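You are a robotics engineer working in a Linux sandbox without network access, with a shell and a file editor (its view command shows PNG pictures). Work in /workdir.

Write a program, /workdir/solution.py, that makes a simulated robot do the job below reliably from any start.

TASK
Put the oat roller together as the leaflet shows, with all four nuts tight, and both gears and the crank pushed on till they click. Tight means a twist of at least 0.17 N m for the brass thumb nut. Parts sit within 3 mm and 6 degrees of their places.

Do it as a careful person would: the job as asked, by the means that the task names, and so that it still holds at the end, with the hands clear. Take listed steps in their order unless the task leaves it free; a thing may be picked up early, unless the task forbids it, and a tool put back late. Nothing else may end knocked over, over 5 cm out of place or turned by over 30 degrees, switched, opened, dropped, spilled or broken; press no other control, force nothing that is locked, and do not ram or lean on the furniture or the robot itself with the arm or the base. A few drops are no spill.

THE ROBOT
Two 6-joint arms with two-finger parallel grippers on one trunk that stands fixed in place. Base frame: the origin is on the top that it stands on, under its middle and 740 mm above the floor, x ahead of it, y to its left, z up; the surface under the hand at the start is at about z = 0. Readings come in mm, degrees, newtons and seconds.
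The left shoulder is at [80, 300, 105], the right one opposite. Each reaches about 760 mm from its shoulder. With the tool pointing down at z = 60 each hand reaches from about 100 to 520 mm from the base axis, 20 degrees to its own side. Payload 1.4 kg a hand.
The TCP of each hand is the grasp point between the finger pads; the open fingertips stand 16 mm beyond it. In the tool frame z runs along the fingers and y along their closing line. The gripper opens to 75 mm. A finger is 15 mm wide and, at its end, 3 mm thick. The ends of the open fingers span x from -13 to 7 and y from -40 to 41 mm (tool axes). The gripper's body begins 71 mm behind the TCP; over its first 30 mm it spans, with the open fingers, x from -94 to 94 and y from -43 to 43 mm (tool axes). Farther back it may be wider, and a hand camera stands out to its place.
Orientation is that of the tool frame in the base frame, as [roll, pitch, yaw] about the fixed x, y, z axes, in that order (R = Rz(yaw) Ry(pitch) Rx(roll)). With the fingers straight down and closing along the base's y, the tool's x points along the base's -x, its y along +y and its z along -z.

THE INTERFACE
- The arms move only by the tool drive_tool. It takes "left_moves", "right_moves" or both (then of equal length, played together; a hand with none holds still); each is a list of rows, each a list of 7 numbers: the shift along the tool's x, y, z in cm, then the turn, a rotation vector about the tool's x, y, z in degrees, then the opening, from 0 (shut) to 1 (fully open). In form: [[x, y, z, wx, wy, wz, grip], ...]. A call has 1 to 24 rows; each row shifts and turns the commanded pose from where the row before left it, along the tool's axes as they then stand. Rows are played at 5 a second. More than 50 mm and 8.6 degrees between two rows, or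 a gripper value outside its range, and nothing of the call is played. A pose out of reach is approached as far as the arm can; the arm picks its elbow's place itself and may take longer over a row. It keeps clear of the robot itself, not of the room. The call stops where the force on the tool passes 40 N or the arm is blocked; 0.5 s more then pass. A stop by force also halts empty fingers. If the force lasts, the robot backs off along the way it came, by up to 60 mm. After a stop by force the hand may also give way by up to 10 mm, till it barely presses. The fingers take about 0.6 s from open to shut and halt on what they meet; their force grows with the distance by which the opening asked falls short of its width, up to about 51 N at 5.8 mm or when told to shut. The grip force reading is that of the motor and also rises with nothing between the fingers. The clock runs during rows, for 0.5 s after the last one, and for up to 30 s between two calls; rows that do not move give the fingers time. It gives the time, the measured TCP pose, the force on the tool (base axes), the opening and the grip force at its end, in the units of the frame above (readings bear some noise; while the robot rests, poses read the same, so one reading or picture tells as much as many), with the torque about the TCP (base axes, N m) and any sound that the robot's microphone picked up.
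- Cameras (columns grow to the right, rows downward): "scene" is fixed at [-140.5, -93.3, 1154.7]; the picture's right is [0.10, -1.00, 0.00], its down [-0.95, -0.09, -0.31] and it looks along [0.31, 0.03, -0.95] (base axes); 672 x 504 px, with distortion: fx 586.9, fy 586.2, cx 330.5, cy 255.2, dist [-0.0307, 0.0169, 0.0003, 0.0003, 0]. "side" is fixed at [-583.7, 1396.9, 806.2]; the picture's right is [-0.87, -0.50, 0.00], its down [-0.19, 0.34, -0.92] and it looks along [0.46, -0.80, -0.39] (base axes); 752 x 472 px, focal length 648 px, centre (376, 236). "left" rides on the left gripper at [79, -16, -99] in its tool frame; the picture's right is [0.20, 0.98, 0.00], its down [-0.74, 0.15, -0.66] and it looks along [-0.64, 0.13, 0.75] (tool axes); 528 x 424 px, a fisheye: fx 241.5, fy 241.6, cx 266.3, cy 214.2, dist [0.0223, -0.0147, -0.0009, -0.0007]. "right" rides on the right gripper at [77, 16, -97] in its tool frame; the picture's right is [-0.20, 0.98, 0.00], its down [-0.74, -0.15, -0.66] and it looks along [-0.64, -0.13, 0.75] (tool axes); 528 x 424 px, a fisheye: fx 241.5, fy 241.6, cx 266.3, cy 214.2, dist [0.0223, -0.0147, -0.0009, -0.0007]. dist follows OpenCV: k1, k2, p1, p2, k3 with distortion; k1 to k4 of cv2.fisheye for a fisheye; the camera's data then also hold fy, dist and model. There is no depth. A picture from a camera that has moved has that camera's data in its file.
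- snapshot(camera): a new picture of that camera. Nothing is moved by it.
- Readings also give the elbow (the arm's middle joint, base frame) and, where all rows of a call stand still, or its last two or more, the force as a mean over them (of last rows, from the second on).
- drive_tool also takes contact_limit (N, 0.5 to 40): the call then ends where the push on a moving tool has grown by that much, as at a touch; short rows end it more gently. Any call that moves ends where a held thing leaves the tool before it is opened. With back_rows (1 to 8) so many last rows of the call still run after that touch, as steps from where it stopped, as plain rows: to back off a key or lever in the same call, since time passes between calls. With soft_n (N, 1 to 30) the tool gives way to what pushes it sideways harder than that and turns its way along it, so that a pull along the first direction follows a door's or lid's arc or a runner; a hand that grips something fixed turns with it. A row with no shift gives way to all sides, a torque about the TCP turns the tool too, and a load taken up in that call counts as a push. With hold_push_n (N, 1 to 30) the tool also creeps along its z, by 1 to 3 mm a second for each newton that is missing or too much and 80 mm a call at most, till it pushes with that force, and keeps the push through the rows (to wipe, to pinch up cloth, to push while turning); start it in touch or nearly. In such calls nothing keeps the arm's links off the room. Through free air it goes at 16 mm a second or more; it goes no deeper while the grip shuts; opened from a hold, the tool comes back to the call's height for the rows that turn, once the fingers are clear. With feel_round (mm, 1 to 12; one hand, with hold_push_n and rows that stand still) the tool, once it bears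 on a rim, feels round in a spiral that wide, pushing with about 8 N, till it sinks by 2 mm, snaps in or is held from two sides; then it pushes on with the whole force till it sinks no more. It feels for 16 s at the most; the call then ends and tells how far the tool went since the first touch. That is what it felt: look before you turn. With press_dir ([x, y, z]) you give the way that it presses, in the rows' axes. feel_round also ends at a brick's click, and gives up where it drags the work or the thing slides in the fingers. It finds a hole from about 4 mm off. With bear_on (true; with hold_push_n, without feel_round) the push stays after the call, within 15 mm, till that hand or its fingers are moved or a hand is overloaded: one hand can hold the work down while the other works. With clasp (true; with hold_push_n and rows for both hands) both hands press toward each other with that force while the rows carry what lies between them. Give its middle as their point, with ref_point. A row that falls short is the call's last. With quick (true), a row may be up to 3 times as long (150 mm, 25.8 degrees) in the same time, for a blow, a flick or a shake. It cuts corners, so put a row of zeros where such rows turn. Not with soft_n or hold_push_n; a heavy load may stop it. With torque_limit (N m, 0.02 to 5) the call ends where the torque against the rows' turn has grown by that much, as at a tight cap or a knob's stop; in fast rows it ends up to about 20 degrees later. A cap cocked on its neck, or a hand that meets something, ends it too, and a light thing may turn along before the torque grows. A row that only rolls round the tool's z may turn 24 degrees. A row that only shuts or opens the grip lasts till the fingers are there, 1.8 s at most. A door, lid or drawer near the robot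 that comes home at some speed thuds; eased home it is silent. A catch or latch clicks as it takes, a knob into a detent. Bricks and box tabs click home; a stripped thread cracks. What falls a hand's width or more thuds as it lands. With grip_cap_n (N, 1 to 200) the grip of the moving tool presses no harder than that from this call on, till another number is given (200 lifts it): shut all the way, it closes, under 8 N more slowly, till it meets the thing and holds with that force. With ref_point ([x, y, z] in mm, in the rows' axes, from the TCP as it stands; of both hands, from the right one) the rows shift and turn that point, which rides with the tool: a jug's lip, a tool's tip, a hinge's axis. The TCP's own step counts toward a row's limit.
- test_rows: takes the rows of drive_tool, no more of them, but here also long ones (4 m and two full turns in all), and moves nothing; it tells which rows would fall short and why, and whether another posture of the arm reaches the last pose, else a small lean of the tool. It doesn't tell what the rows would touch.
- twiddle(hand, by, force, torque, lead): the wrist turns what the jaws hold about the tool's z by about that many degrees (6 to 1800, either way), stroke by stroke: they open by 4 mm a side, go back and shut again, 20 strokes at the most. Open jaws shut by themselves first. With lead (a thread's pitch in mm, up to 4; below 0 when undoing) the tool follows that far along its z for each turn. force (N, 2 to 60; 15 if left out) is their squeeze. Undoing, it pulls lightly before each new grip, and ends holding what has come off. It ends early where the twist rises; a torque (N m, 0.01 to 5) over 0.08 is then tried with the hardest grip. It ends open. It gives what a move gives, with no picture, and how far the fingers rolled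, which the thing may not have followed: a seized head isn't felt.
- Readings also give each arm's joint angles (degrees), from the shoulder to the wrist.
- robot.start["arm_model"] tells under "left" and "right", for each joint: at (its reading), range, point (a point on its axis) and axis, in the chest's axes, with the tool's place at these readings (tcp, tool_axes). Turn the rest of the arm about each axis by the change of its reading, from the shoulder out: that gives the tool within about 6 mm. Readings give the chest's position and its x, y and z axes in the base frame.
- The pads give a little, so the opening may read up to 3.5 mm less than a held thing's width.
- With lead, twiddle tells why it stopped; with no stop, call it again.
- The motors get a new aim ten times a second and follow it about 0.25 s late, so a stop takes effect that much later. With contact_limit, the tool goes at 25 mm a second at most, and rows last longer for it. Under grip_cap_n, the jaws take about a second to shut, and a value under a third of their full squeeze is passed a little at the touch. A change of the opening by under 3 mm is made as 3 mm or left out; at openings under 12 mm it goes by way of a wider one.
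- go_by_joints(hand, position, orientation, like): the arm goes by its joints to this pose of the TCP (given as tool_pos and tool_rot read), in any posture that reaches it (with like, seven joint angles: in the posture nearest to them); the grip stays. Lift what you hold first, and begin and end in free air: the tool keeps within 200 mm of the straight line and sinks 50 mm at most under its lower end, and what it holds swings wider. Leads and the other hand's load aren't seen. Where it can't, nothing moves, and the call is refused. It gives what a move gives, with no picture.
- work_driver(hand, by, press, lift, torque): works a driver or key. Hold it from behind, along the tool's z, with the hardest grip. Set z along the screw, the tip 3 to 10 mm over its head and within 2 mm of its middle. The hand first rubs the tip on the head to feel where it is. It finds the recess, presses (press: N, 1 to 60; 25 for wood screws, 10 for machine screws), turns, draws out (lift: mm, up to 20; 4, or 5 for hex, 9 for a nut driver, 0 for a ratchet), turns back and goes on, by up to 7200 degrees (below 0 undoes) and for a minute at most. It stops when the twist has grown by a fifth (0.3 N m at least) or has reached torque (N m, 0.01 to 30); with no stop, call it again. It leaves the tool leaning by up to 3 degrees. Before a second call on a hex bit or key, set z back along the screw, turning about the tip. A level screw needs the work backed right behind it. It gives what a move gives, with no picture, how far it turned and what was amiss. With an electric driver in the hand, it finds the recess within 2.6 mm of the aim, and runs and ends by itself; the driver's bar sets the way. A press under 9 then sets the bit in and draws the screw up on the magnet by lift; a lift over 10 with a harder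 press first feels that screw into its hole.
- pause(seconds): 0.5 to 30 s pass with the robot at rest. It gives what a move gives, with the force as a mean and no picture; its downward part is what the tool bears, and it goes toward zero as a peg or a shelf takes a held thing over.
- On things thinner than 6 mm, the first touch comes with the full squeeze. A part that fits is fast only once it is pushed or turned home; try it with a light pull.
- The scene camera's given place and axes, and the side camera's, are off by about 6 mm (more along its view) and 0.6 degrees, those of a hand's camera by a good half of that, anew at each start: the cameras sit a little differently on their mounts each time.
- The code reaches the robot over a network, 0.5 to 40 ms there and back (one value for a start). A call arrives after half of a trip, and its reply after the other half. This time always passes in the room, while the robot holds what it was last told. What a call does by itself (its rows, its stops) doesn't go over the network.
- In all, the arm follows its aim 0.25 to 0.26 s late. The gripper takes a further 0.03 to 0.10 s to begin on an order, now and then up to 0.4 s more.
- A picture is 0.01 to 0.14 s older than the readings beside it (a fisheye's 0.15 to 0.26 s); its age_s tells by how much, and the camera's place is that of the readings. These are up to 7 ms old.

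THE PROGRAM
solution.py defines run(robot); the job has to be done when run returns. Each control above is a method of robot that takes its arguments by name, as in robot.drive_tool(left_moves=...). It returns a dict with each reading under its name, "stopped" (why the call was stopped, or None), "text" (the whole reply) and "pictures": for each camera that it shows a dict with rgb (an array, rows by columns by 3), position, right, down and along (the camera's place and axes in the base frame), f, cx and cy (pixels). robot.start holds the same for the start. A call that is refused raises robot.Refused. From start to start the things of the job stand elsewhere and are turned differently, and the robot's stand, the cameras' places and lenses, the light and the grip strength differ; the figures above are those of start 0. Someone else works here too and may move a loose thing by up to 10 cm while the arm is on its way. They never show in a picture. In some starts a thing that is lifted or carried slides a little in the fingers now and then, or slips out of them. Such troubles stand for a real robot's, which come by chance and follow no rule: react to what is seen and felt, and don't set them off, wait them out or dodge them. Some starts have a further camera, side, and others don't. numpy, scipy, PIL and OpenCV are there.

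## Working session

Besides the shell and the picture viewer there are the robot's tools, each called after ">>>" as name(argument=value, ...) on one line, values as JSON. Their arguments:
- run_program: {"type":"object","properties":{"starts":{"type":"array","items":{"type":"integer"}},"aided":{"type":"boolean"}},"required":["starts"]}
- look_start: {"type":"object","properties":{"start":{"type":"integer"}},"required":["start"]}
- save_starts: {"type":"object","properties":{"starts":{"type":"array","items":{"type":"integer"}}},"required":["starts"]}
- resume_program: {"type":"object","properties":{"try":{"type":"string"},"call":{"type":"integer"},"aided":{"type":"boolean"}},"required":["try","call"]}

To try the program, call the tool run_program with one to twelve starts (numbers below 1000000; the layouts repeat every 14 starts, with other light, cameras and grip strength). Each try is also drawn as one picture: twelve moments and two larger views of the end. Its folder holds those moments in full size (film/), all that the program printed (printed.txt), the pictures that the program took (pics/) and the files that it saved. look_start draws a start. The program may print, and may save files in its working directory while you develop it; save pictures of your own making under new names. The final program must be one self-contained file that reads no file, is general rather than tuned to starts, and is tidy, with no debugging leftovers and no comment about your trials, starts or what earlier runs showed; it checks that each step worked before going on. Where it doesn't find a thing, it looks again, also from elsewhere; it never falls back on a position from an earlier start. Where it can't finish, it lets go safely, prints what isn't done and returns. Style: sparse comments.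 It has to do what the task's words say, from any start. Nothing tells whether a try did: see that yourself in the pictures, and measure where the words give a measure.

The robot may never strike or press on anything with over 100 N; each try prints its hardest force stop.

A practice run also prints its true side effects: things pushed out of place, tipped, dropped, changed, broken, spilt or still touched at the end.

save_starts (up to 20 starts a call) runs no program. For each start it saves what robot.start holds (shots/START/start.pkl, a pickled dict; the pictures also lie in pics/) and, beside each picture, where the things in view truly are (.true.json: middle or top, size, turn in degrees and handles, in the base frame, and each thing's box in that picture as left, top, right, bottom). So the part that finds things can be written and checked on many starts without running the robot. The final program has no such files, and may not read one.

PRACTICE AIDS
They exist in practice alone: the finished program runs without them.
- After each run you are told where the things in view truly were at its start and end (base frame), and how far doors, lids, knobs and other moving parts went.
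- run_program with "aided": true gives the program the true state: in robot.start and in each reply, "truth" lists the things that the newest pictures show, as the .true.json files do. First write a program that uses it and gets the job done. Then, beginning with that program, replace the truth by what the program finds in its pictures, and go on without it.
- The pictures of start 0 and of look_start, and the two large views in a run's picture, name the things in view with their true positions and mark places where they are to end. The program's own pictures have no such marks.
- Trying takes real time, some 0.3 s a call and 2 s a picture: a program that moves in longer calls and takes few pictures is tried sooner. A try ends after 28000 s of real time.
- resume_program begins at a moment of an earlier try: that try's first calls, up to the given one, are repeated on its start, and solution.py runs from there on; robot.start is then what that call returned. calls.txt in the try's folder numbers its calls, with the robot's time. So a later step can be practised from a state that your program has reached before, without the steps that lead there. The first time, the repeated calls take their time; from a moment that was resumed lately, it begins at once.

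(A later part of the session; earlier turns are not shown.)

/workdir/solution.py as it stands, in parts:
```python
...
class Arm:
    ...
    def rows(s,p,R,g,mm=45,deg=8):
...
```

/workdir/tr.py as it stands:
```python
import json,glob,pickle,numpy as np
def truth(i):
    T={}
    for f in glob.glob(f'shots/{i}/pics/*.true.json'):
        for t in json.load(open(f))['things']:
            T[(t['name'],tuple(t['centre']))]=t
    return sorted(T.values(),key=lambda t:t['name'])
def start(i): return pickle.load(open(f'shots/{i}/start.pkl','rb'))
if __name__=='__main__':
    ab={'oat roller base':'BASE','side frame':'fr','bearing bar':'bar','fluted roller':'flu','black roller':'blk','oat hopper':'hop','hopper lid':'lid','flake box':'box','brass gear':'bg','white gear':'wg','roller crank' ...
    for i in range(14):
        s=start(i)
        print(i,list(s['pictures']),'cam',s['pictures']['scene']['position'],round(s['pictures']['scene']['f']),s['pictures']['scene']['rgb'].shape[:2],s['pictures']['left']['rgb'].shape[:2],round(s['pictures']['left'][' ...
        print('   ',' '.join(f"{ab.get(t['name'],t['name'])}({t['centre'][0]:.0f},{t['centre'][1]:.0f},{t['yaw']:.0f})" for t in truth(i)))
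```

>>> run_program(starts=[0], aided=true)

```text
start 0: the program ran to its end; ended at 6 s after 12 calls; force stops 0; side effects: none; picture: runs/002_start0/film.png
truly, at the start (base frame, mm): oat roller base middle [205.0, -101.0, 62.0], turned 3.0 degrees; side frame middle [300.0, 202.0, 41.0], turned -70.0 degrees; bearing bar middle [394.0, 218.0, 11.0], turned -4.0 degrees; side frame middle [124.0, 23.0, 41.0], turned 73.0 degrees; bearing bar middle [230.0, 408.0, 11.0], turned -134.0 degrees; fluted roller middle [275.0, -310.0, 26.0], turned -169.0 degrees; black roller middle [333.0, -292.0, 26.0], turned -169.0 degrees; oat hopper middle [429.0, -135.0, 38.0], turned 166.0 degrees; hopper lid middle [290.0, -485.0, 17.0], turned -42.0 degrees; flake box middle [473.0, 33.0, 20.0], turned -166.0 degrees; brass gear middle [190.0, -245.0, 6.0], turned 75.0 degrees; white gear middle [477.0, -321.0, 6.0], turned 146.0 degrees; roller crank middle [127.0, -444.0, 11.0], turned 2.0 degrees; brass thumb nut middle [343.0, 98.0, 8.0], turned 111.0 degrees; brass thumb nut middle [253.0, 102.0, 8.0], turned 91.0 degrees; brass thumb nut middle [256.0, 324.0, 8.0], turned 29.0 degrees
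truly, at the end (base frame, mm): oat roller base middle [205.0, -101.0, 62.0], turned 3.0 degrees; side frame middle [300.0, 202.0, 41.0], turned -70.0 degrees; bearing bar middle [394.0, 218.0, 11.0], turned -4.0 degrees; side frame middle [124.0, 23.0, 41.0], turned 73.0 degrees; bearing bar middle [230.0, 408.0, 11.0], turned -134.0 degrees; fluted roller middle [275.0, -310.0, 26.0], turned -169.0 degrees; black roller middle [333.0, -292.0, 26.0], turned -169.0 degrees; oat hopper middle [429.0, -135.0, 38.0], turned 166.0 degrees; hopper lid middle [290.0, -485.0, 17.0], turned -42.0 degrees; flake box middle [452.0, 100.0, 20.0], turned -167.0 degrees; brass gear middle [190.0, -245.0, 6.0], turned 75.0 degrees; white gear middle [477.0, -321.0, 6.0], turned 146.0 degrees; roller crank middle [127.0, -444.0, 11.0], turned 2.0 degrees; brass thumb nut middle [343.0, 98.0, 8.0], turned 111.0 degrees; brass thumb nut middle [253.0, 102.0, 8.0], turned 91.0 degrees; brass thumb nut middle [256.0, 324.0, 8.0], turned 29.0 degrees
 by 528.0 mm and 0.0 degrees; no clear posture reaches the last pose from here)', 'left hand would fall short': 'row 2 (row 2: joint 4 at its end (1 is at the shoulder); short by 528.0 mm and 0.0 degrees; no clear posture reaches the last pose from here)', 'truth': [{'name': 'oat roller base', 'centre': [205.0, -101.0, 62.0], 'size': [170.0, 144.0, 124.0], 'yaw': 3.0, 'tilt': 0, 'foot_top_z': [0.0, 124.0]}, {'name': 'side frame', 'centre': [300.0, 202.0, 41.0], 'size': [30.0, 108.0, 82.0], 'yaw': -70.0, 'tilt': 0, 'foot_top_z': [0.0, 82.0]}, {'name': 'bearing bar', 'centre': [394.0, 218.0, 11.0], 'size': [16.0, 108.0, 21.0], 'yaw': -4.0, 'tilt': 0, 'foot_top_z': [0.0, 21.0]}, {'name': 'side frame', 'centre': [124.0, 23.0, 41.0], 'size': [30.0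, 108.0, 82.0], 'yaw': 73.0, 'tilt': 0, 'foot_top_z': [0.0, 82.0]}, {'name': 'bearing bar', 'centre': [230.0, 408.0, 11.0], 'size': [16.0, 108.0, 21.0], 'yaw': -134.0, 'tilt': 0, 'foot_top_z': [0.0, 21.0]}, {'name': 'fluted roller', 'centre': [275.0, -310.0, 26.0], 'size': [31.0, 31.0, 120.0], 'yaw': -169.0, 'tilt': 90, 'foot_top_z': [8.0, 43.0]}, {'name': 'black roller', 'centre': [333.0, -292.0, 26.0], 'size': [31.0, 31.0, 106.0], 'yaw': -169.0, 'tilt': 90, 'foot_top_z': [8.0, 43.0]}, {'name': 'oat hopper', 'centre': [429.0, -135.0, 38.0], 'size': [108.0, 92.0, 76.0], 'yaw': 166.0, 'tilt': 0, 'foot_top_z': [0.0, 76.0]}, {'name': 'hopper lid', 'centre': [290.0, -485.0, 17.0], 'size': [112.0, 96.0, 33.0], 'yaw': -42.0, 'tilt': 0, 'foot_top_z': [0.0, 33.0]}, {'name': 'flake box', 'centre': [452.0, 100.0, 20.0], 'size': [58.0, 138.0, 40.0], 'yaw': -167.0, 'tilt': 0, 'foot_top_z': [0.0, 40.0]}, {'name': 'brass gear', 'centre': [190.0, -245.0, 6.0], 'size': [27.0, 27.0, 12.0], 'yaw': 75.0, 'tilt': 0, 'foot_top_z': [0.0, 12.0]}, {'name': 'white gear', 'centre': [477.0, -321.0, 6.0], 'size': [35.0, 35.0, 12.0], 'yaw': 146.0, 'tilt': 0, 'foot_top_z': [0.0, 12.0]}, {'name': 'roller crank', 'centre': [127.0, -444.0, 11.0], 'size': [77.0, 22.0, 61.0], 'yaw': 2.0, 'tilt': 90, 'foot_top_z': [0.0, 22.0]}, {'name': 'brass thumb nut', 'centre': [343.0, 98.0, 8.0], 'size': [24.0, 24.0, 15.0], 'yaw': 111.0, 'tilt': 0, 'foot_top_z': [0.0, 15.0]}, {'name': 'brass thumb nut', 'centre': [253.0, 102.0, 8.0], 'size': [24.0, 24.0, 15.0], 'yaw': 91.0, 'tilt': 0, 'foot_top_z': [0.0, 15.0]}, {'name': 'brass thumb nut', 'centre': [256.0, 324.0, 8.0], 'size': [24.0, 24.0, 15.0], 'yaw': 29.0, 'tilt': 0, 'foot_top_z': [0.0, 15.0]}], 'pictures': {}}
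```

```bash
cd /workdir; ls runs/002_start0 runs/002_start0/*/; cut -c1-700 runs/002_start0/printed.txt | head -70; cat runs/002_start0/calls.txt | cut -c1-200
```

```text
runs/002_start0:
calls.txt
film
film.png
pics
printed.txt
solution.py

runs/002_start0/film/:
00_0s.png
01_0s.png
02_5s.png
03_5s.png
04_5s.png
05_5s.png
06_6s.png
07_6s.png
08_6s.png
09_6s.png
10_6s.png
11_6s.png

runs/002_start0/pics/:
000_left.json
000_left.png
000_right.json
000_right.png
000_scene.json
000_scene.png
000_side.json
000_side.png
002_left.json
002_left.png
004_left.json
004_left.png
006_left.json
006_left.png
008_left.json
008_left.png
013_scene.json
013_scene.png
left t 0.8 cmd [350. 298. 250.] err [ 38.2   0.4 -93.2] [-0.   0.1 -0. ] F [0.7, -0.6, -1.7] q [0.2, 23.5, 0.0, 68.8, 87.8, 89.9, 0.4] None []
clock: 0.8
left_tool_pos: [388.2, 298.4, 156.8]
left_tool_rot: [-179.9, -0.2, -179.8]
left_force: [0.7, -0.6, -1.7]
left_wrist_torque: [-0.03, -0.03, -0.03]
left_opening: 75.0
left_finger_force: 0.1
left_joint angles: [0.2, 23.5, 0.0, 68.8, 87.8, 89.9, 0.4]
left_elbow: [185.1, 300.1, 346.9]
left hand out of reach, approached as far as the arm can: row 1 (row 1: joint 4 at its end (1 is at the shoulder); short by 15.0 mm and 0.0 degrees)
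right_tool_pos: [397.2, -297.9, 131.7]
right_tool_rot: [179.9, -0.2, 179.7]
right_force: [0.1, 0.1, -0.7]
right_wrist_torque: [-0.01, -0.03, -0.01]
right_opening: 75.0
right_finger_force: 0.0
right_joint angles: [0.2, 24.9, 0.0, 72.7, 82.7, 89.9, 0.5]
right_elbow: [190.9, -299.1, 345.0]
left joints allow a turn about the tool's z of: [120.0, -120.0]
chest position: [-0.1, -0.1, 104.8]
chest axes: [[1.0, 0.0, 0.0], [0.0, 1.0, 0.0], [0.0, 0.0, 1.0]]
{'stopped': <class 'NoneType'>, 'text': <class 'str'>, 'clock': <class 'float'>, 'left_tool_pos': <class 'list'>, 'left_tool_rot': <class 'list'>, 'left_force': <class 'list'>, 'left_wrist_torque': <class 'list'>, 'left_opening': <class 'float'>, 'left_finger_force': <class 'float'>, 'left_joint angles': <class 'list'>, 'left_elbow': <class 'list'>, 'left hand out of reach, approached as far as the arm can': <class 'str'>, 'right_tool_pos': <class 'list'>, 'right_tool_rot': <class 'list'>, 'right_force': <class 'list'>, 'right_wrist_torque': <class 'list'>, 'right_opening': <class 'float'>, 'right_finger_force': <class 'float'>, 'right_joint angles': <class 'list'>, 'right_elbow': <class 'li
taken
{'stopped': <class 'NoneType'>, 'text': <class 'str'>, 'taken': <class 'str'>, 'truth': <class 'list'>, 'pictures': <class 'dict'>}
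left t 2.0 cmd [400. 300. 200.] err [ 37.4  -0.4 -92.3] [-0.   0.   0.3] F [-2.3, -0.5, 1.1] q [0.0, 19.1, 0.0, 85.5, 61.0, 86.2, -14.2] None []
left t 3.1 cmd [400. 200. 200.] err [ 36.3  -0.9 -91.7] [-0.3 -0.2  0. ] F [-1.1, 0.4, 0.0] q [14.9, 21.4, 0.0, 82.2, 61.1, 89.8, 0.0] None []
left t 4.3 cmd [400. 100. 200.] err [ 36.9  -1.1 -91.5] [-0.3 -0.1  0. ] F [-4.2, 2.8, -2.2] q [28.0, 31.0, 0.0, 68.1, 66.1, 93.1, 12.7] None []
left t 5.0 cmd [400. 100. 200.] err [ 37.3  -2.  -91.6] [-0.3 -0.1  0. ] F [-2.6, 1.3, -1.4] q [28.1, 31.0, 0.0, 68.0, 66.0, 93.1, 12.7] None []
left t 5.8 cmd [400. 100. 200.] err [ 37.4  -2.  -91.6] [-0.3 -0.1  0. ] F [-2.6, 1.8, -1.3] q [28.1, 31.0, 0.0, 68.0, 66.0, 93.1, 12.7] None []
{'stopped': None, 'text': 'left hand would fall short: row 2 (row 2: joint 4 at its end (1 is at the shoulder); short by 528.0 mm and 0.0 degrees; no clear posture reaches the last pose from here)', 'left hand would fall short': 'row 2 (row 2: joint 4 at its end (1 is at the shoulder); short by 528.0 mm and 0.0 degrees; no clear posture reaches the last pose from here)', 'truth': [{'name': 'oat roller base', 'centre': [205.0, -101.0, 62.0], 'size': [170.0, 144.0, 124.0], 'yaw': 3.0, 'tilt': 0, 'foot_top_z': [0.0, 124.0]}, {'name': 'side frame', 'centre': [300.0, 202.0, 41.0], 'size': [30.0, 108.0, 82.0], 'yaw': -70.0, 'tilt': 0, 'foot_top_z': [0.0, 82.0]}, {'name': 'bearing bar', 'centre': [
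1 0.8 s drive_tool
2 0.8 s snapshot
3 2.0 s drive_tool
4 2.0 s snapshot
5 3.1 s drive_tool
6 3.1 s snapshot
7 4.3 s drive_tool
8 4.3 s snapshot
9 5.0 s drive_tool
10 5.8 s drive_tool
11 5.8 s test_rows
12 5.8 s snapshot
```

```bash
cd /workdir; python3 -c "
import cv2, numpy as np
ims=[cv2.imread(f'runs/002_start0/pics/{k}_left.png')[::-1,::-1] for k in ('004','006','008')]
ims.append(cv2.resize(cv2.imread('runs/002_start0/pics/013_scene.png'),(528,424)))
cv2.imwrite('v/a.png',np.vstack([np.hstack(ims[:2]),np.hstack(ims[2:])]))
"
```

```text
(no output)
```

View /workdir/v/a.png

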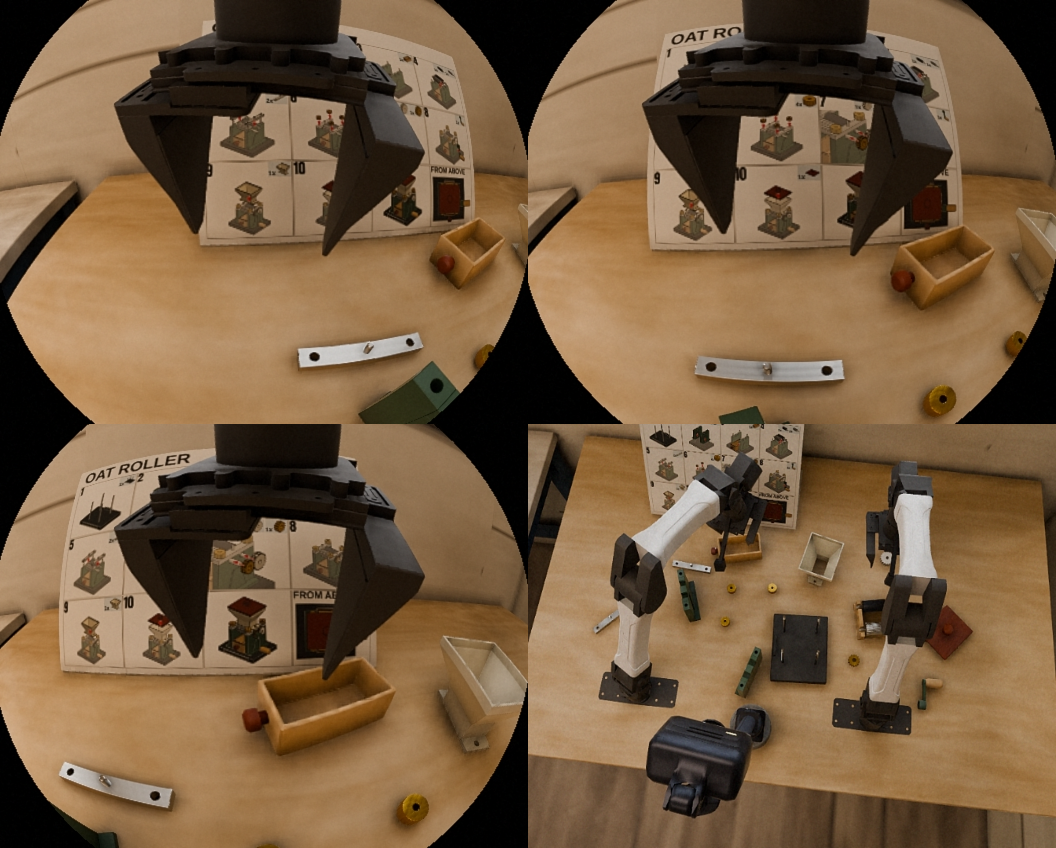

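View /workdir/runs/002_start0/film.png

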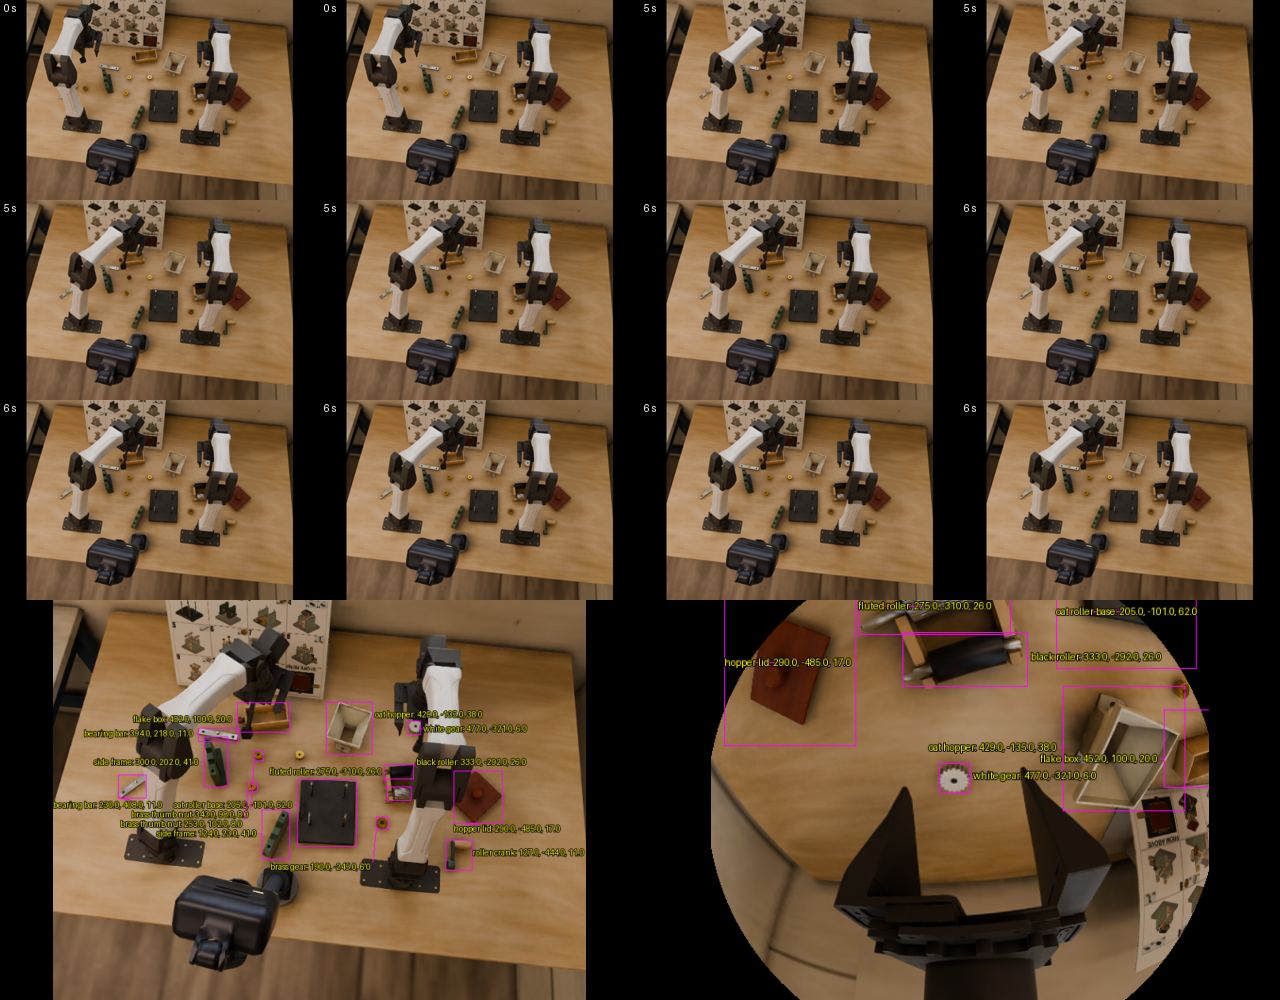

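```bash
cd /workdir; mkdir -p src; cat > src/a_geom.py <<'E'
import time

import cv2
import numpy as np
from scipy import ndimage
from scipy.optimize import least_squares
from scipy.spatial.transform import Rotation


# ---------------------------------------------------------------- poses

def unit(v):
    v = np.asarray(v, float)
    return v / (np.linalg.norm(v, axis=-1, keepdims=True) + 1e-12)


def rotvec(w):
    return cv2.Rodrigues(np.asarray(w, float))[0]


def log_rot(R):
    return Rotation.from_matrix(R).as_rotvec()


def pose(R=None, p=(0, 0, 0)):
    T = np.eye(4)
    if R is not None:
        T[:3, :3] = R
    T[:3, 3] = p
    return T


def shift(x=0.0, y=0.0, z=0.0):
    return pose(None, (x, y, z))


def rx(deg):
    return pose(rotvec([np.radians(deg), 0, 0]))


def ry(deg):
    return pose(rotvec([0, np.radians(deg), 0]))


def rz(deg):
    return pose(rotvec([0, 0, np.radians(deg)]))


def inv(T):
    return pose(T[:3, :3].T, -T[:3, :3].T @ T[:3, 3])


def apply(T, P):
    return np.asarray(P, float) @ T[:3, :3].T + T[:3, 3]


def moved(T, d):
    return pose(T[:3, :3], T[:3, 3] + d)


def gap(A, B):
    """Distance (mm) and angle (degrees) between two poses."""
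    c = (np.trace(A[:3, :3].T @ B[:3, :3]) - 1) / 2
    return float(np.linalg.norm(A[:3, 3] - B[:3, 3])), float(np.degrees(np.arccos(np.clip(c, -1, 1))))


def blend(A, B, t):
    R = A[:3, :3] @ rotvec(t * log_rot(A[:3, :3].T @ B[:3, :3]))
    return pose(R, (1 - t) * A[:3, 3] + t * B[:3, 3])


def yaw_of(T):
    return float(np.degrees(np.arctan2(T[1, 0] - T[0, 1], T[0, 0] + T[1, 1])))


def wrap(deg):
    return (deg + 180.0) % 360.0 - 180.0


DOWN = ry(180)


# ---------------------------------------------------------------- cameras

class Lens:
    def __init__(self, pic):
        self.fx, self.fy = pic['f'], pic.get('fy', pic['f'])
        self.cx, self.cy = pic['cx'], pic['cy']
        self.fish = pic.get('model') == 'fisheye'
        self.k = np.zeros(5)
        if pic.get('dist') is not None:
            self.k[:len(pic['dist'])] = pic['dist']
        self.h, self.w = pic['rgb'].shape[:2]

    def _bend(self, x, y):
        k1, k2, p1, p2, k3 = self.k
        r2 = np.minimum(x * x + y * y, 2.0)
        g = 1 + r2 * (k1 + r2 * (k2 + r2 * k3))
        return (x * g + 2 * p1 * x * y + p2 * (r2 + 2 * x * x),
                y * g + p1 * (r2 + 2 * y * y) + 2 * p2 * x * y)

    def _swell(self, t):
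        t2 = np.minimum(t * t, 2.2)
        k = self.k
        return 1 + t2 * (k[0] + t2 * (k[1] + t2 * (k[2] + t2 * k[3])))

    def project(self, P):
        P = np.asarray(P, float)
        x, y, z = P[..., 0], P[..., 1], P[..., 2]
        if self.fish:
            r = np.sqrt(x * x + y * y) + 1e-9
            t = np.arctan2(r, z)
            s = t * self._swell(t) / r
            x, y = x * s, y * s
        else:
            z = np.maximum(z, 1e-3)
            x, y = self._bend(x / z, y / z)
        return np.stack([self.cx + self.fx * x, self.cy + self.fy * y], -1)

    def rays(self, uv):
        uv = np.asarray(uv, float)
        a, b = (uv[..., 0] - self.cx) / self.fx, (uv[..., 1] - self.cy) / self.fy
        if self.fish:
            r = np.sqrt(a * a + b * b) + 1e-9
            t = r
            for _ in range(8):
                t = r / self._swell(t)
            return np.stack([a / r * np.sin(t), b / r * np.sin(t), np.cos(t)], -1)
        x, y = a, b
        for _ in range(8):
            u, v = self._bend(x, y)
            x, y = x + a - u, y + b - v
        return unit(np.stack([x, y, np.ones_like(x)], -1))


def camera_pose(pic):
    u, _, vt = np.linalg.svd(np.array([pic['right'], pic['down'], pic['along']], float).T)
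    return pose(u @ vt, pic['position'])


# ---------------------------------------------------------------- arm kinematics

UPPER, FORE, WRIST = 264.0, np.array([60.0, 245.0]), 74.0
TCP_FROM_WRIST = np.array([44.2, 0.0, 166.2])
Q_LOW = np.array([-148.0, -88, 2, -88, 2, -118])
Q_HIGH = np.array([173.0, 118, 175, 88, 178, 118])


class Chain:
    """Joints: yaw, three pitches, wrist swing, wrist roll."""

    def __init__(self, side):
        self.sign = -1.0 if side == 'left' else 1.0
        self.foot = np.array([60.0, -300.0 * self.sign, 104.8])

    def frames(self, q):
        F = [shift(*self.foot) @ rz(self.sign * q[0])]
        F.append(F[-1] @ shift(20) @ ry(q[1]))
        F.append(F[-1] @ shift(z=UPPER) @ ry(q[2]))
        F.append(F[-1] @ shift(-FORE[0], 0, FORE[1]) @ ry(q[3]))
        F.append(F[-1] @ shift(z=WRIST) @ rx(self.sign * (q[4] - 90)))
        F.append(F[-1] @ rz(self.sign * q[5]))
        return F

    def forward(self, q):
        return self.frames(q)[-1] @ shift(*TCP_FROM_WRIST)

    def inverse(self, T):
        """Joint angles for one pose or a stack of poses, and the least margin to a limit (degrees)."""
        R = T[..., :3, :3]
        w = T[..., :3, 3] - R @ TCP_FROM_WRIST - self.foot
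        yaw = np.arctan2(w[..., 1], w[..., 0])
        c, s = np.cos(yaw)[..., None], np.sin(yaw)[..., None]
        out, across, up = c * R[..., 0, :] + s * R[..., 1, :], c * R[..., 1, :] - s * R[..., 0, :], R[..., 2, :]
        pitch = np.arctan2(out[..., 2], up[..., 2]) % (2 * np.pi)
        swing = -np.arcsin(np.clip(across[..., 2], -1, 1))
        roll = np.arctan2(across[..., 0], across[..., 1])
        r = np.hypot(w[..., 0], w[..., 1]) - 20 - WRIST * np.sin(pitch)
        z = w[..., 2] - WRIST * np.cos(pitch)
        fore, kink = np.hypot(*FORE), np.arctan2(*FORE)
        cos_elbow = (r * r + z * z - UPPER ** 2 - fore ** 2) / (2 * UPPER * fore)
        elbow = np.arccos(np.clip(cos_elbow, -1, 1))
        shoulder = np.arctan2(r, z) - np.arctan2(fore * np.sin(elbow), UPPER + fore * np.cos(elbow))
        q = np.degrees(np.stack([self.sign * yaw, shoulder, elbow + kink, pitch - shoulder - elbow - kink,
                                 np.pi / 2 + self.sign * swing, self.sign * roll], -1))
        margin = np.minimum(q - Q_LOW, Q_HIGH - q).min(-1)
        stretch = np.where(cos_elbow < 1, np.degrees(elbow) - 15, -15 - 100 * (cos_elbow - 1))
        return q, np.minimum(margin, stretch)
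E
cat > t1.py <<'E'
exec(open('src/a_geom.py').read())
from tr import *
def T_of(o,s): return pose(Rotation.from_euler('xyz',o[s+'_tool_rot'],degrees=True).as_matrix(),o[s+'_tool_pos'])
for i in (0,1,2,7):
    o=start(i)
    for s in ('left','right'):
        c=Chain(s); q=np.delete(o[s+'_joint angles'],2)
        T=T_of(o,s); print(i,s,np.round(T[:3,3]),q,np.round(gap(c.forward(q),T),2),np.round(c.inverse(T)[0],1), np.round((inv(T)@camera_pose(o['pictures'][s]))[:3,3],1))
c=Chain('left'); print(c.forward([28.1,31,68,66,93.1,12.7]).round(3)); print(c.forward([0,19.1,85.5,61,86.2,-14.2]).round(3))
print((rz(-15)@ry(-15)@DOWN).round(3))
for i,q in [(8,[(97,74),(286,17),(312,134),(154,183)]),(4,[(81,97),(261,66),(282,176),(122,208)])]:
    p=start(i)['pictures']['scene']; L=Lens(p); C=camera_pose(p); d=L.rays(np.array(q,float))@C[:3,:3].T
    b=[C[:3,3]-d[k]*C[2,3]/d[k,2] for k in (2,3)]; e=unit(b[0]-b[1])
    t=[C[:3,3]+d[k]*((b[j]-C[:3,3])@e)/(d[k]@e) for k,j in ((1,0),(0,1))]
    print(np.round(b),np.round(t),np.linalg.norm(b[0]-b[1]))
p=start(0)['pictures']['scene']; L=Lens(p); C=camera_pose(p); d=L.rays(np.array([(340,124),(190,111)],float))@C[:3,:3].T
print([C[:3,3]-x*C[2,3]/x[2] for x in d])
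E
python3 t1.py
```

```text
0 left [398. 298. 133.] [ 0.2 25.  72.2 82.9 89.9  0.4] [0.25 0.  ] [ 0.2 25.  72.1 83.  89.9  0.4] [  78.6  -15.5 -100. ]
0 right [ 397. -298.  132.] [ 0.2 24.9 72.7 82.7 89.9  0.5] [0.81 0.1 ] [ 0.2 25.  72.5 82.7 89.9  0.5] [ 77.5  16.  -96.6]
1 left [398. 298. 134.] [ 0.2 24.9 72.1 82.9 89.8  0.4] [0.35 0.  ] [ 0.2 25.  72.  82.9 89.8  0.4] [  79.2  -17.2 -100. ]
1 right [ 398. -298.  131.] [ 0.2 24.9 72.7 82.3 89.8  0.3] [0.32 0.1 ] [ 0.2 25.  72.7 82.3 89.8  0.3] [ 78.3  16.7 -99.3]
2 left [398. 298. 123.] [ 0.2 24.7 74.8 80.4 89.8  0.3] [0.36 0.1 ] [ 0.2 24.7 74.8 80.3 89.8  0.3] [  79.2  -15.6 -100.1]
2 right [ 399. -298.  131.] [ 0.2 24.9 72.8 82.1 89.8  0.3] [0.28 0.  ] [ 0.2 24.9 72.7 82.1 89.8  0.3] [ 79.3  15.4 -99.4]
7 left [389. 220. 132.] [12.1 24.6 73.  82.2 89.9 12. ] [0.22 0.07] [12.1 24.6 73.  82.2 89.8 12. ] [ 79.1 -17.1 -99.5]
7 right [ 398. -298.  131.] [ 0.2 24.8 72.9 82.1 89.8  0.3] [0.21 0.  ] [ 0.2 24.9 72.8 82.1 89.8  0.3] [ 78.   16.  -99.3]
[[-9.32000e-01  2.59000e-01  2.53000e-01  4.37153e+02]
 [ 2.49000e-01  9.66000e-01 -7.40000e-02  9.78080e+01]
 [-2.64000e-01 -6.00000e-03 -9.65000e-01  1.08579e+02]
 [ 0.00000e+00  0.00000e+00  0.00000e+00  1.00000e+00]]
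[[-9.35000e-01  2.54000e-01  2.48000e-01  4.36918e+02]
 [ 2.45000e-01  9.67000e-01 -6.60000e-02  2.99804e+02]
 [-2.57000e-01 -1.00000e-03 -9.66000e-01  1.06920e+02]
 [ 0.00000e+00  0.00000e+00  0.00000e+00  1.00000e+00]]
[[-0.933  0.259  0.25   0.   ]
 [ 0.25   0.966 -0.067  0.   ]
 [-0.259  0.    -0.966  0.   ]
 [ 0.     0.     0.     1.   ]]
[[ 602. -103.   -0.]
 [ 311.  204.    0.]] [[712.   2. 264.]
 [422. 309. 258.]] 422.984849680732
[[ 630. -144.    0.]
 [ 623.  290.    0.]] [[ 759. -142.  273.]
 [ 805.  293.  226.]] 434.40855362085796
[array([541.75621116, -49.04470681,   0.        ]), array([543.25634588, 291.02797673,   0.        ])]
```

```bash
cd /workdir; cat > exp_lib.py <<'E'
import pickle
LOG=open('log.txt','w')
def log(*a): print(*a,file=LOG,flush=True)
def T_of(o,s): return pose(Rotation.from_euler('xyz',o[s+'_tool_rot'],degrees=True).as_matrix(),o[s+'_tool_pos'])
SHOTS=[]
class XArm:
    def __init__(s,robot,side):
        s.r=robot; s.side=side; s.o=robot.start; s.c=Chain(side); s.cmd=T_of(s.o,side); s.g=s.o[side+'_opening']/75
    @property
    def T(s): return T_of(s.o,s.side)
    def play(s,Ts,g=None,**kw):
        g=s.g if g is None else g; rows=[]; A=s.cmd
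        for B in Ts:
            d,a=gap(A,B); n=int(max(1,np.ceil(d/45),np.ceil(a/8))); P=A
            for i in range(1,n+1):
                Q=blend(A,B,i/n); D=inv(P)@Q; P=Q
                rows.append([float(x) for x in (*D[:3,3]/10,*np.degrees(log_rot(D[:3,:3])),g)])
            A=B
        for k in range(0,len(rows),24):
            s.o=o=s.r.drive_tool(**{s.side+'_moves':rows[k:k+24]},**kw)
            odd=[l for l in o['text'].split('\n') if not l.startswith(('left_','right_','chest','clock')) and 'joints allow' not in l]
            if o['stopped'] or any('reach' in l for l in odd): A=s.T; break
        s.cmd=A; s.g=g; E=s.T
        log(s.side,'t',o['clock'],'cmd',np.round(A[:3,3],1),'err',np.round(E[:3,3]-A[:3,3],1),np.round(np.degrees(log_rot(E[:3,:3]@A[:3,:3].T)),1),'F',o[s.side+'_force'],'M',o[s.side+'_wrist_torque'],'g',o[s.side+'_opening'],o[s.side+'_finger_force'],o['stopped'],odd)
        return o
    def jpath(s,A,B):
        qa,qb=s.c.inverse(A)[0],s.c.inverse(B)[0]; n=int(max(1,np.ceil(np.abs(qa-qb).max()/5)))
        return [s.c.forward(qa+(qb-qa)*i/n) for i in range(1,n+1)]
    def high(s,T,z=230):
        for t in range(0,90,3):
            w=T[:3,3]-s.c.foot; a=np.degrees(np.arctan2(w[1],w[0]))
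            H=rz(a)@ry(-t)@rz(-a)@pose(T[:3,:3]); H[:3,3]=T[:3,3]; H[2,3]=max(z,T[2,3])
            if s.c.inverse(H)[1]>3: return H
        return T
    def hop(s,B,z=200,**kw):
        Ha,Hb=s.high(s.cmd,z),s.high(B,z)
        return s.play(s.jpath(s.cmd,Ha)+s.jpath(Ha,Hb)+s.jpath(Hb,B)+[B],**kw)
    def snap(s,tag,cam=None):
        cam=cam or s.side
        r=s.r.snapshot(camera=cam); p=r['pictures'][cam]
        SHOTS.append(dict(tag=tag,cam=cam,pic=p,o={k:v for k,v in s.o.items() if k not in('text','pictures','truth')},truth=r.get('truth')))
        return p
def save(): pickle.dump(SHOTS,open('shots.pkl','wb'))
E
cat > e.py <<'E'
def run(robot):
    L,R=XArm(robot,'left'),XArm(robot,'right')
    n=np.array([-.866,0,.5]); up=np.array([.5,0,.866])
    Rt=np.array([-up,np.cross(-n,-up),-n]).T
    L.play(L.jpath(L.cmd,L.high(L.cmd)))
    for j,v in enumerate((225,137,50)):
        for u in ((57,160,265,368) if j%2==0 else (368,265,160,57)):
            P=np.array([542,376-u,0])+up*v
            T=pose(Rt,P-Rt@np.array([62,-10,42]))
            if L.c.inverse(T)[1]<2: log('no',u,v,L.c.inverse(T)); continue
            L.play([T,T,T]); L.snap(f'leaf{j}_{u}')
    L.hop(L.c.forward([-40,10,70,60,90,0]),z=230)
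    def tour(A,name,P,dist,views):
        w=np.array(P)-A.c.foot; a=np.degrees(np.arctan2(w[1],w[0]))
        first=True
        for tilt,az,roll in views:
            Rt=(rz(a+az)@ry(-tilt)@rz(-az+roll)@DOWN)[:3,:3]
            T=pose(Rt,np.array(P)-Rt@np.array([45,0,dist]))
            if A.c.inverse(T)[1]<2: log('no',name,tilt,az,roll,A.c.inverse(T)); continue
            A.hop(T,z=170); A.play([T]); A.snap(name)
    V=[(10,0,0),(40,0,0),(35,70,60),(35,-70,-60),(15,0,100)]
    tour(L,'bar',[394,218,15],45,V)
    tour(L,'frame',[300,202,60],65,V+[(50,0,0)])
    tour(L,'nut',[343,98,10],35,V[:3])
    box=[t for t in robot.snapshot(camera='scene')['truth'] if t['name']=='flake box'][0]['centre']
    tour(L,'box',box,70,V)
    L.hop(L.c.forward([-40,10,70,60,90,0]),z=230)
    tour(R,'hopper',[429,-135,55],70,V+[(55,0,0)])
    tour(R,'wgear',[477,-321,10],35,V[:3])
    tour(R,'rollers',[304,-301,30],55,V+[(5,0,-100)])
    tour(R,'base',[205,-101,60],105,[(25,0,0),(40,0,0),(40,40,40),(40,-40,-40),(30,0,100),(30,0,-100)])
    tour(R,'lid',[290,-485,20],60,V[:4])
    tour(R,'crank',[127,-444,12],45,[(0,0,0),(15,0,0),(35,90,60),(35,-90,-60),(0,0,100),(0,0,-100)])
    tour(R,'bgear',[190,-245,10],40,[(0,0,0),(0,0,90),(30,90,60)])
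    save()
E
cat > mkx.sh <<'E'
cat src/a_geom.py exp_lib.py e.py > solution.py
E
sh mkx.sh
```

```text
(no output)
```

>>> run_program(starts=[0], aided=true)

```text
start 0: the program ran to its end; ended at 378 s after 199 calls; force stops 0; side effects: none; picture: runs/003_start0/film.png
truly, at the start (base frame, mm): oat roller base middle [205.0, -101.0, 62.0], turned 3.0 degrees; side frame middle [300.0, 202.0, 41.0], turned -70.0 degrees; bearing bar middle [394.0, 218.0, 11.0], turned -4.0 degrees; side frame middle [124.0, 23.0, 41.0], turned 73.0 degrees; bearing bar middle [230.0, 408.0, 11.0], turned -134.0 degrees; fluted roller middle [275.0, -310.0, 26.0], turned -169.0 degrees; black roller middle [333.0, -292.0, 26.0], turned -169.0 degrees; oat hopper middle [429.0, -135.0, 38.0], turned 166.0 degrees; hopper lid middle [290.0, -485.0, 17.0], turned -42.0 degrees; flake box middle [473.0, 33.0, 20.0], turned -166.0 degrees; brass gear middle [190.0, -245.0, 6.0], turned 75.0 degrees; white gear middle [477.0, -321.0, 6.0], turned 146.0 degrees; roller crank middle [127.0, -444.0, 11.0], turned 2.0 degrees; brass thumb nut middle [343.0, 98.0, 8.0], turned 111.0 degrees; brass thumb nut middle [253.0, 102.0, 8.0], turned 91.0 degrees; brass thumb nut middle [256.0, 324.0, 8.0], turned 29.0 degrees
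truly, at the end (base frame, mm): oat roller base middle [205.0, -101.0, 62.0], turned 3.0 degrees; side frame middle [300.0, 202.0, 41.0], turned -70.0 degrees; bearing bar middle [394.0, 218.0, 11.0], turned -4.0 degrees; side frame middle [124.0, 23.0, 41.0], turned 73.0 degrees; bearing bar middle [230.0, 408.0, 11.0], turned -134.0 degrees; fluted roller middle [275.0, -310.0, 26.0], turned -169.0 degrees; black roller middle [333.0, -292.0, 26.0], turned -169.0 degrees; oat hopper middle [429.0, -135.0, 38.0], turned 166.0 degrees; hopper lid middle [290.0, -485.0, 17.0], turned -42.0 degrees; flake box middle [473.0, 33.0, 20.0], turned -166.0 degrees; brass gear middle [190.0, -245.0, 6.0], turned 75.0 degrees; white gear middle [477.0, -321.0, 6.0], turned 146.0 degrees; brass thumb nut middle [343.0, 98.0, 8.0], turned 111.0 degrees; brass thumb nut middle [253.0, 102.0, 8.0], turned 91.0 degrees; brass thumb nut middle [256.0, 324.0, 8.0], turned 29.0 degrees; brass thumb nut middle [356.0, -11.0, 8.0], turned 97.0 degrees
```

```bash
cd /workdir; ls runs/003_start0; grep -c . runs/003_start0/log.txt; grep -E "^no|reach" runs/003_start0/log.txt | cut -c1-200; sed -n '14,22p' runs/003_start0/log.txt | cut -c1-200
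cat > vw.py <<'E'
exec(open('src/a_geom.py').read())
import pickle
def rect(pic,Pc,fov=50,size=440,up=None):
    "pinhole view centred on the camera-frame point Pc"
    L=Lens(pic); z=unit(Pc); u=np.array([0,1.,0]) if up is None else up
    x=unit(np.cross(-u,z)); y=np.cross(z,x); f=size/2/np.tan(np.radians(fov/2))
    g=(np.mgrid[:size,:size]-size/2)/f
    m=L.project(z+g[1][...,None]*x+g[0][...,None]*y).astype(np.float32)
    return cv2.remap(pic['rgb'][...,::-1].copy(),m[...,0],m[...,1],cv2.INTER_CUBIC)
def tile(ims,n):
    ims=list(ims)
    while len(ims)%n: ims.append(ims[0]*0)
    return np.vstack([np.hstack(ims[i:i+n]) for i in range(0,len(ims),n)])
def gam(im,g=0.7): return (255*(im/255.)**g).astype(np.uint8)
E
cat > t1.py <<'E'
exec(open('vw.py').read())
S=pickle.load(open('runs/003_start0/shots.pkl','rb'))
print([s['tag'] for s in S])
ims={}
for s in S:
    if s['tag'].startswith('leaf'):
        j,u=s['tag'][4:].split('_'); v=(225,137,50)[int(j)]
        C=camera_pose(s['pic']); L=Lens(s['pic']); g=(np.mgrid[:600,:700]-np.array([300,350])[:,None,None])/5
        P=np.array([542,376-int(u),0])+np.array([.5,0,.866])*(v-g[0][...,None])+np.array([0,-1,0])*g[1][...,None]
        m=L.project(apply(inv(C),P)).astype(np.float32)
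        ims[int(j),int(u)]=gam(cv2.remap(s['pic']['rgb'][...,::-1].copy(),m[...,0],m[...,1],cv2.INTER_CUBIC))
k=sorted(ims)
for j in range(3): cv2.imwrite(f'v/l{j}.png',tile([ims[x] for x in k if x[0]==j],2))
E
python3 t1.py
```

```text
calls.txt
film
film.png
log.txt
pics
printed.txt
shots.pkl
solution.py
123
no 265 225 (array([ 20.9595129 ,  52.09619654,  13.76078511,  55.87054352,
no 368 225 (array([ 31.10968829,  54.81111263,  13.76078511,  55.42197007,
no box 10 0 0 (array([ 3.28822279e+01,  6.49690725e+01,  1.37607851e+01,  9.12701424e+01,
no box 35 70 60 (array([ 40.52000086,  57.34947077,  25.55104663,  88.57384926,
no box 35 -70 -60 (array([ 25.24445504,  57.34947077,  25.55104663,  88.57384926,
left t 16.2 cmd [561.6 121.  118. ] err [-0.1 -2.5  0.3] [ 0.  -0.2 -0.1] F [-2.0, 0.8, -0.1] M [-0.01, -0.03, -0.02] g 75.0 0.0 None []
left t 17.8 cmd [561.6  18.  118. ] err [-0.6 -1.8  0.3] [ 0.  -0.2 -0.1] F [-3.5, 1.7, -1.3] M [-0.01, -0.03, -0.04] g 75.0 0.1 None []
left t 23.9 cmd [379.6 568.2 254. ] err [0.4 0.9 0.1] [ 0.  -0.1 -0.1] F [1.0, 2.2, 0.9] M [0.01, -0.02, 0.03] g 75.0 0.1 None []
left t 28.2 cmd [429.4 209.3  67.1] err [-0.4 -0.6 -3.6] [-0.1  0.1 -0.1] F [3.0, -0.6, 0.7] M [-0.02, 0.03, -0.01] g 75.0 0.0 None []
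left t 28.9 cmd [429.4 209.3  67.1] err [-0.5 -0.6 -3.6] [-0.1  0.1 -0.1] F [2.6, -1.2, 0.2] M [-0.03, 0.0, 0.01] g 75.0 0.1 None []
left t 34.1 cmd [399.4 216.7  78.4] err [-0.9  0.2 -0.1] [-0.1  0.  -0. ] F [-0.8, 0.0, 1.6] M [-0.03, 0.03, 0.0] g 75.0 0.1 None []
left t 34.8 cmd [399.4 216.7  78.4] err [-0.9  0.2 -0.1] [-0.1  0.  -0. ] F [0.3, 0.5, 0.9] M [-0.03, 0.05, 0.06] g 75.0 0.1 None []
left t 40.9 cmd [406.3 222.4  77.3] err [-1.7 -1.1  0.4] [-0.   0.1 -0.1] F [2.1, -0.9, 0.9] M [-0.01, 0.02, -0.02] g 75.0 0.1 None []
left t 41.7 cmd [406.3 222.4  77.3] err [-1.8 -1.1  0.4] [-0.   0.1 -0.1] F [1.9, -1.3, 0.6] M [0.0, 0.01, -0.03] g 75.0 0.1 None []
['leaf0_57', 'leaf0_160', 'leaf1_368', 'leaf1_265', 'leaf1_160', 'leaf1_57', 'leaf2_57', 'leaf2_160', 'leaf2_265', 'leaf2_368', 'bar', 'bar', 'bar', 'bar', 'bar', 'frame', 'frame', 'frame', 'frame', 'frame', 'frame', 'nut', 'nut', 'nut', 'box', 'box', 'hopper', 'hopper', 'hopper', 'hopper', 'hopper', 'hopper', 'wgear', 'wgear', 'wgear', 'rollers', 'rollers', 'rollers', 'rollers', 'rollers', 'rollers', 'base', 'base', 'base', 'base', 'base', 'base', 'lid', 'lid', 'lid', 'lid', 'crank', 'crank', 'crank', 'crank', 'crank', 'crank', 'bgear', 'bgear', 'bgear']
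```

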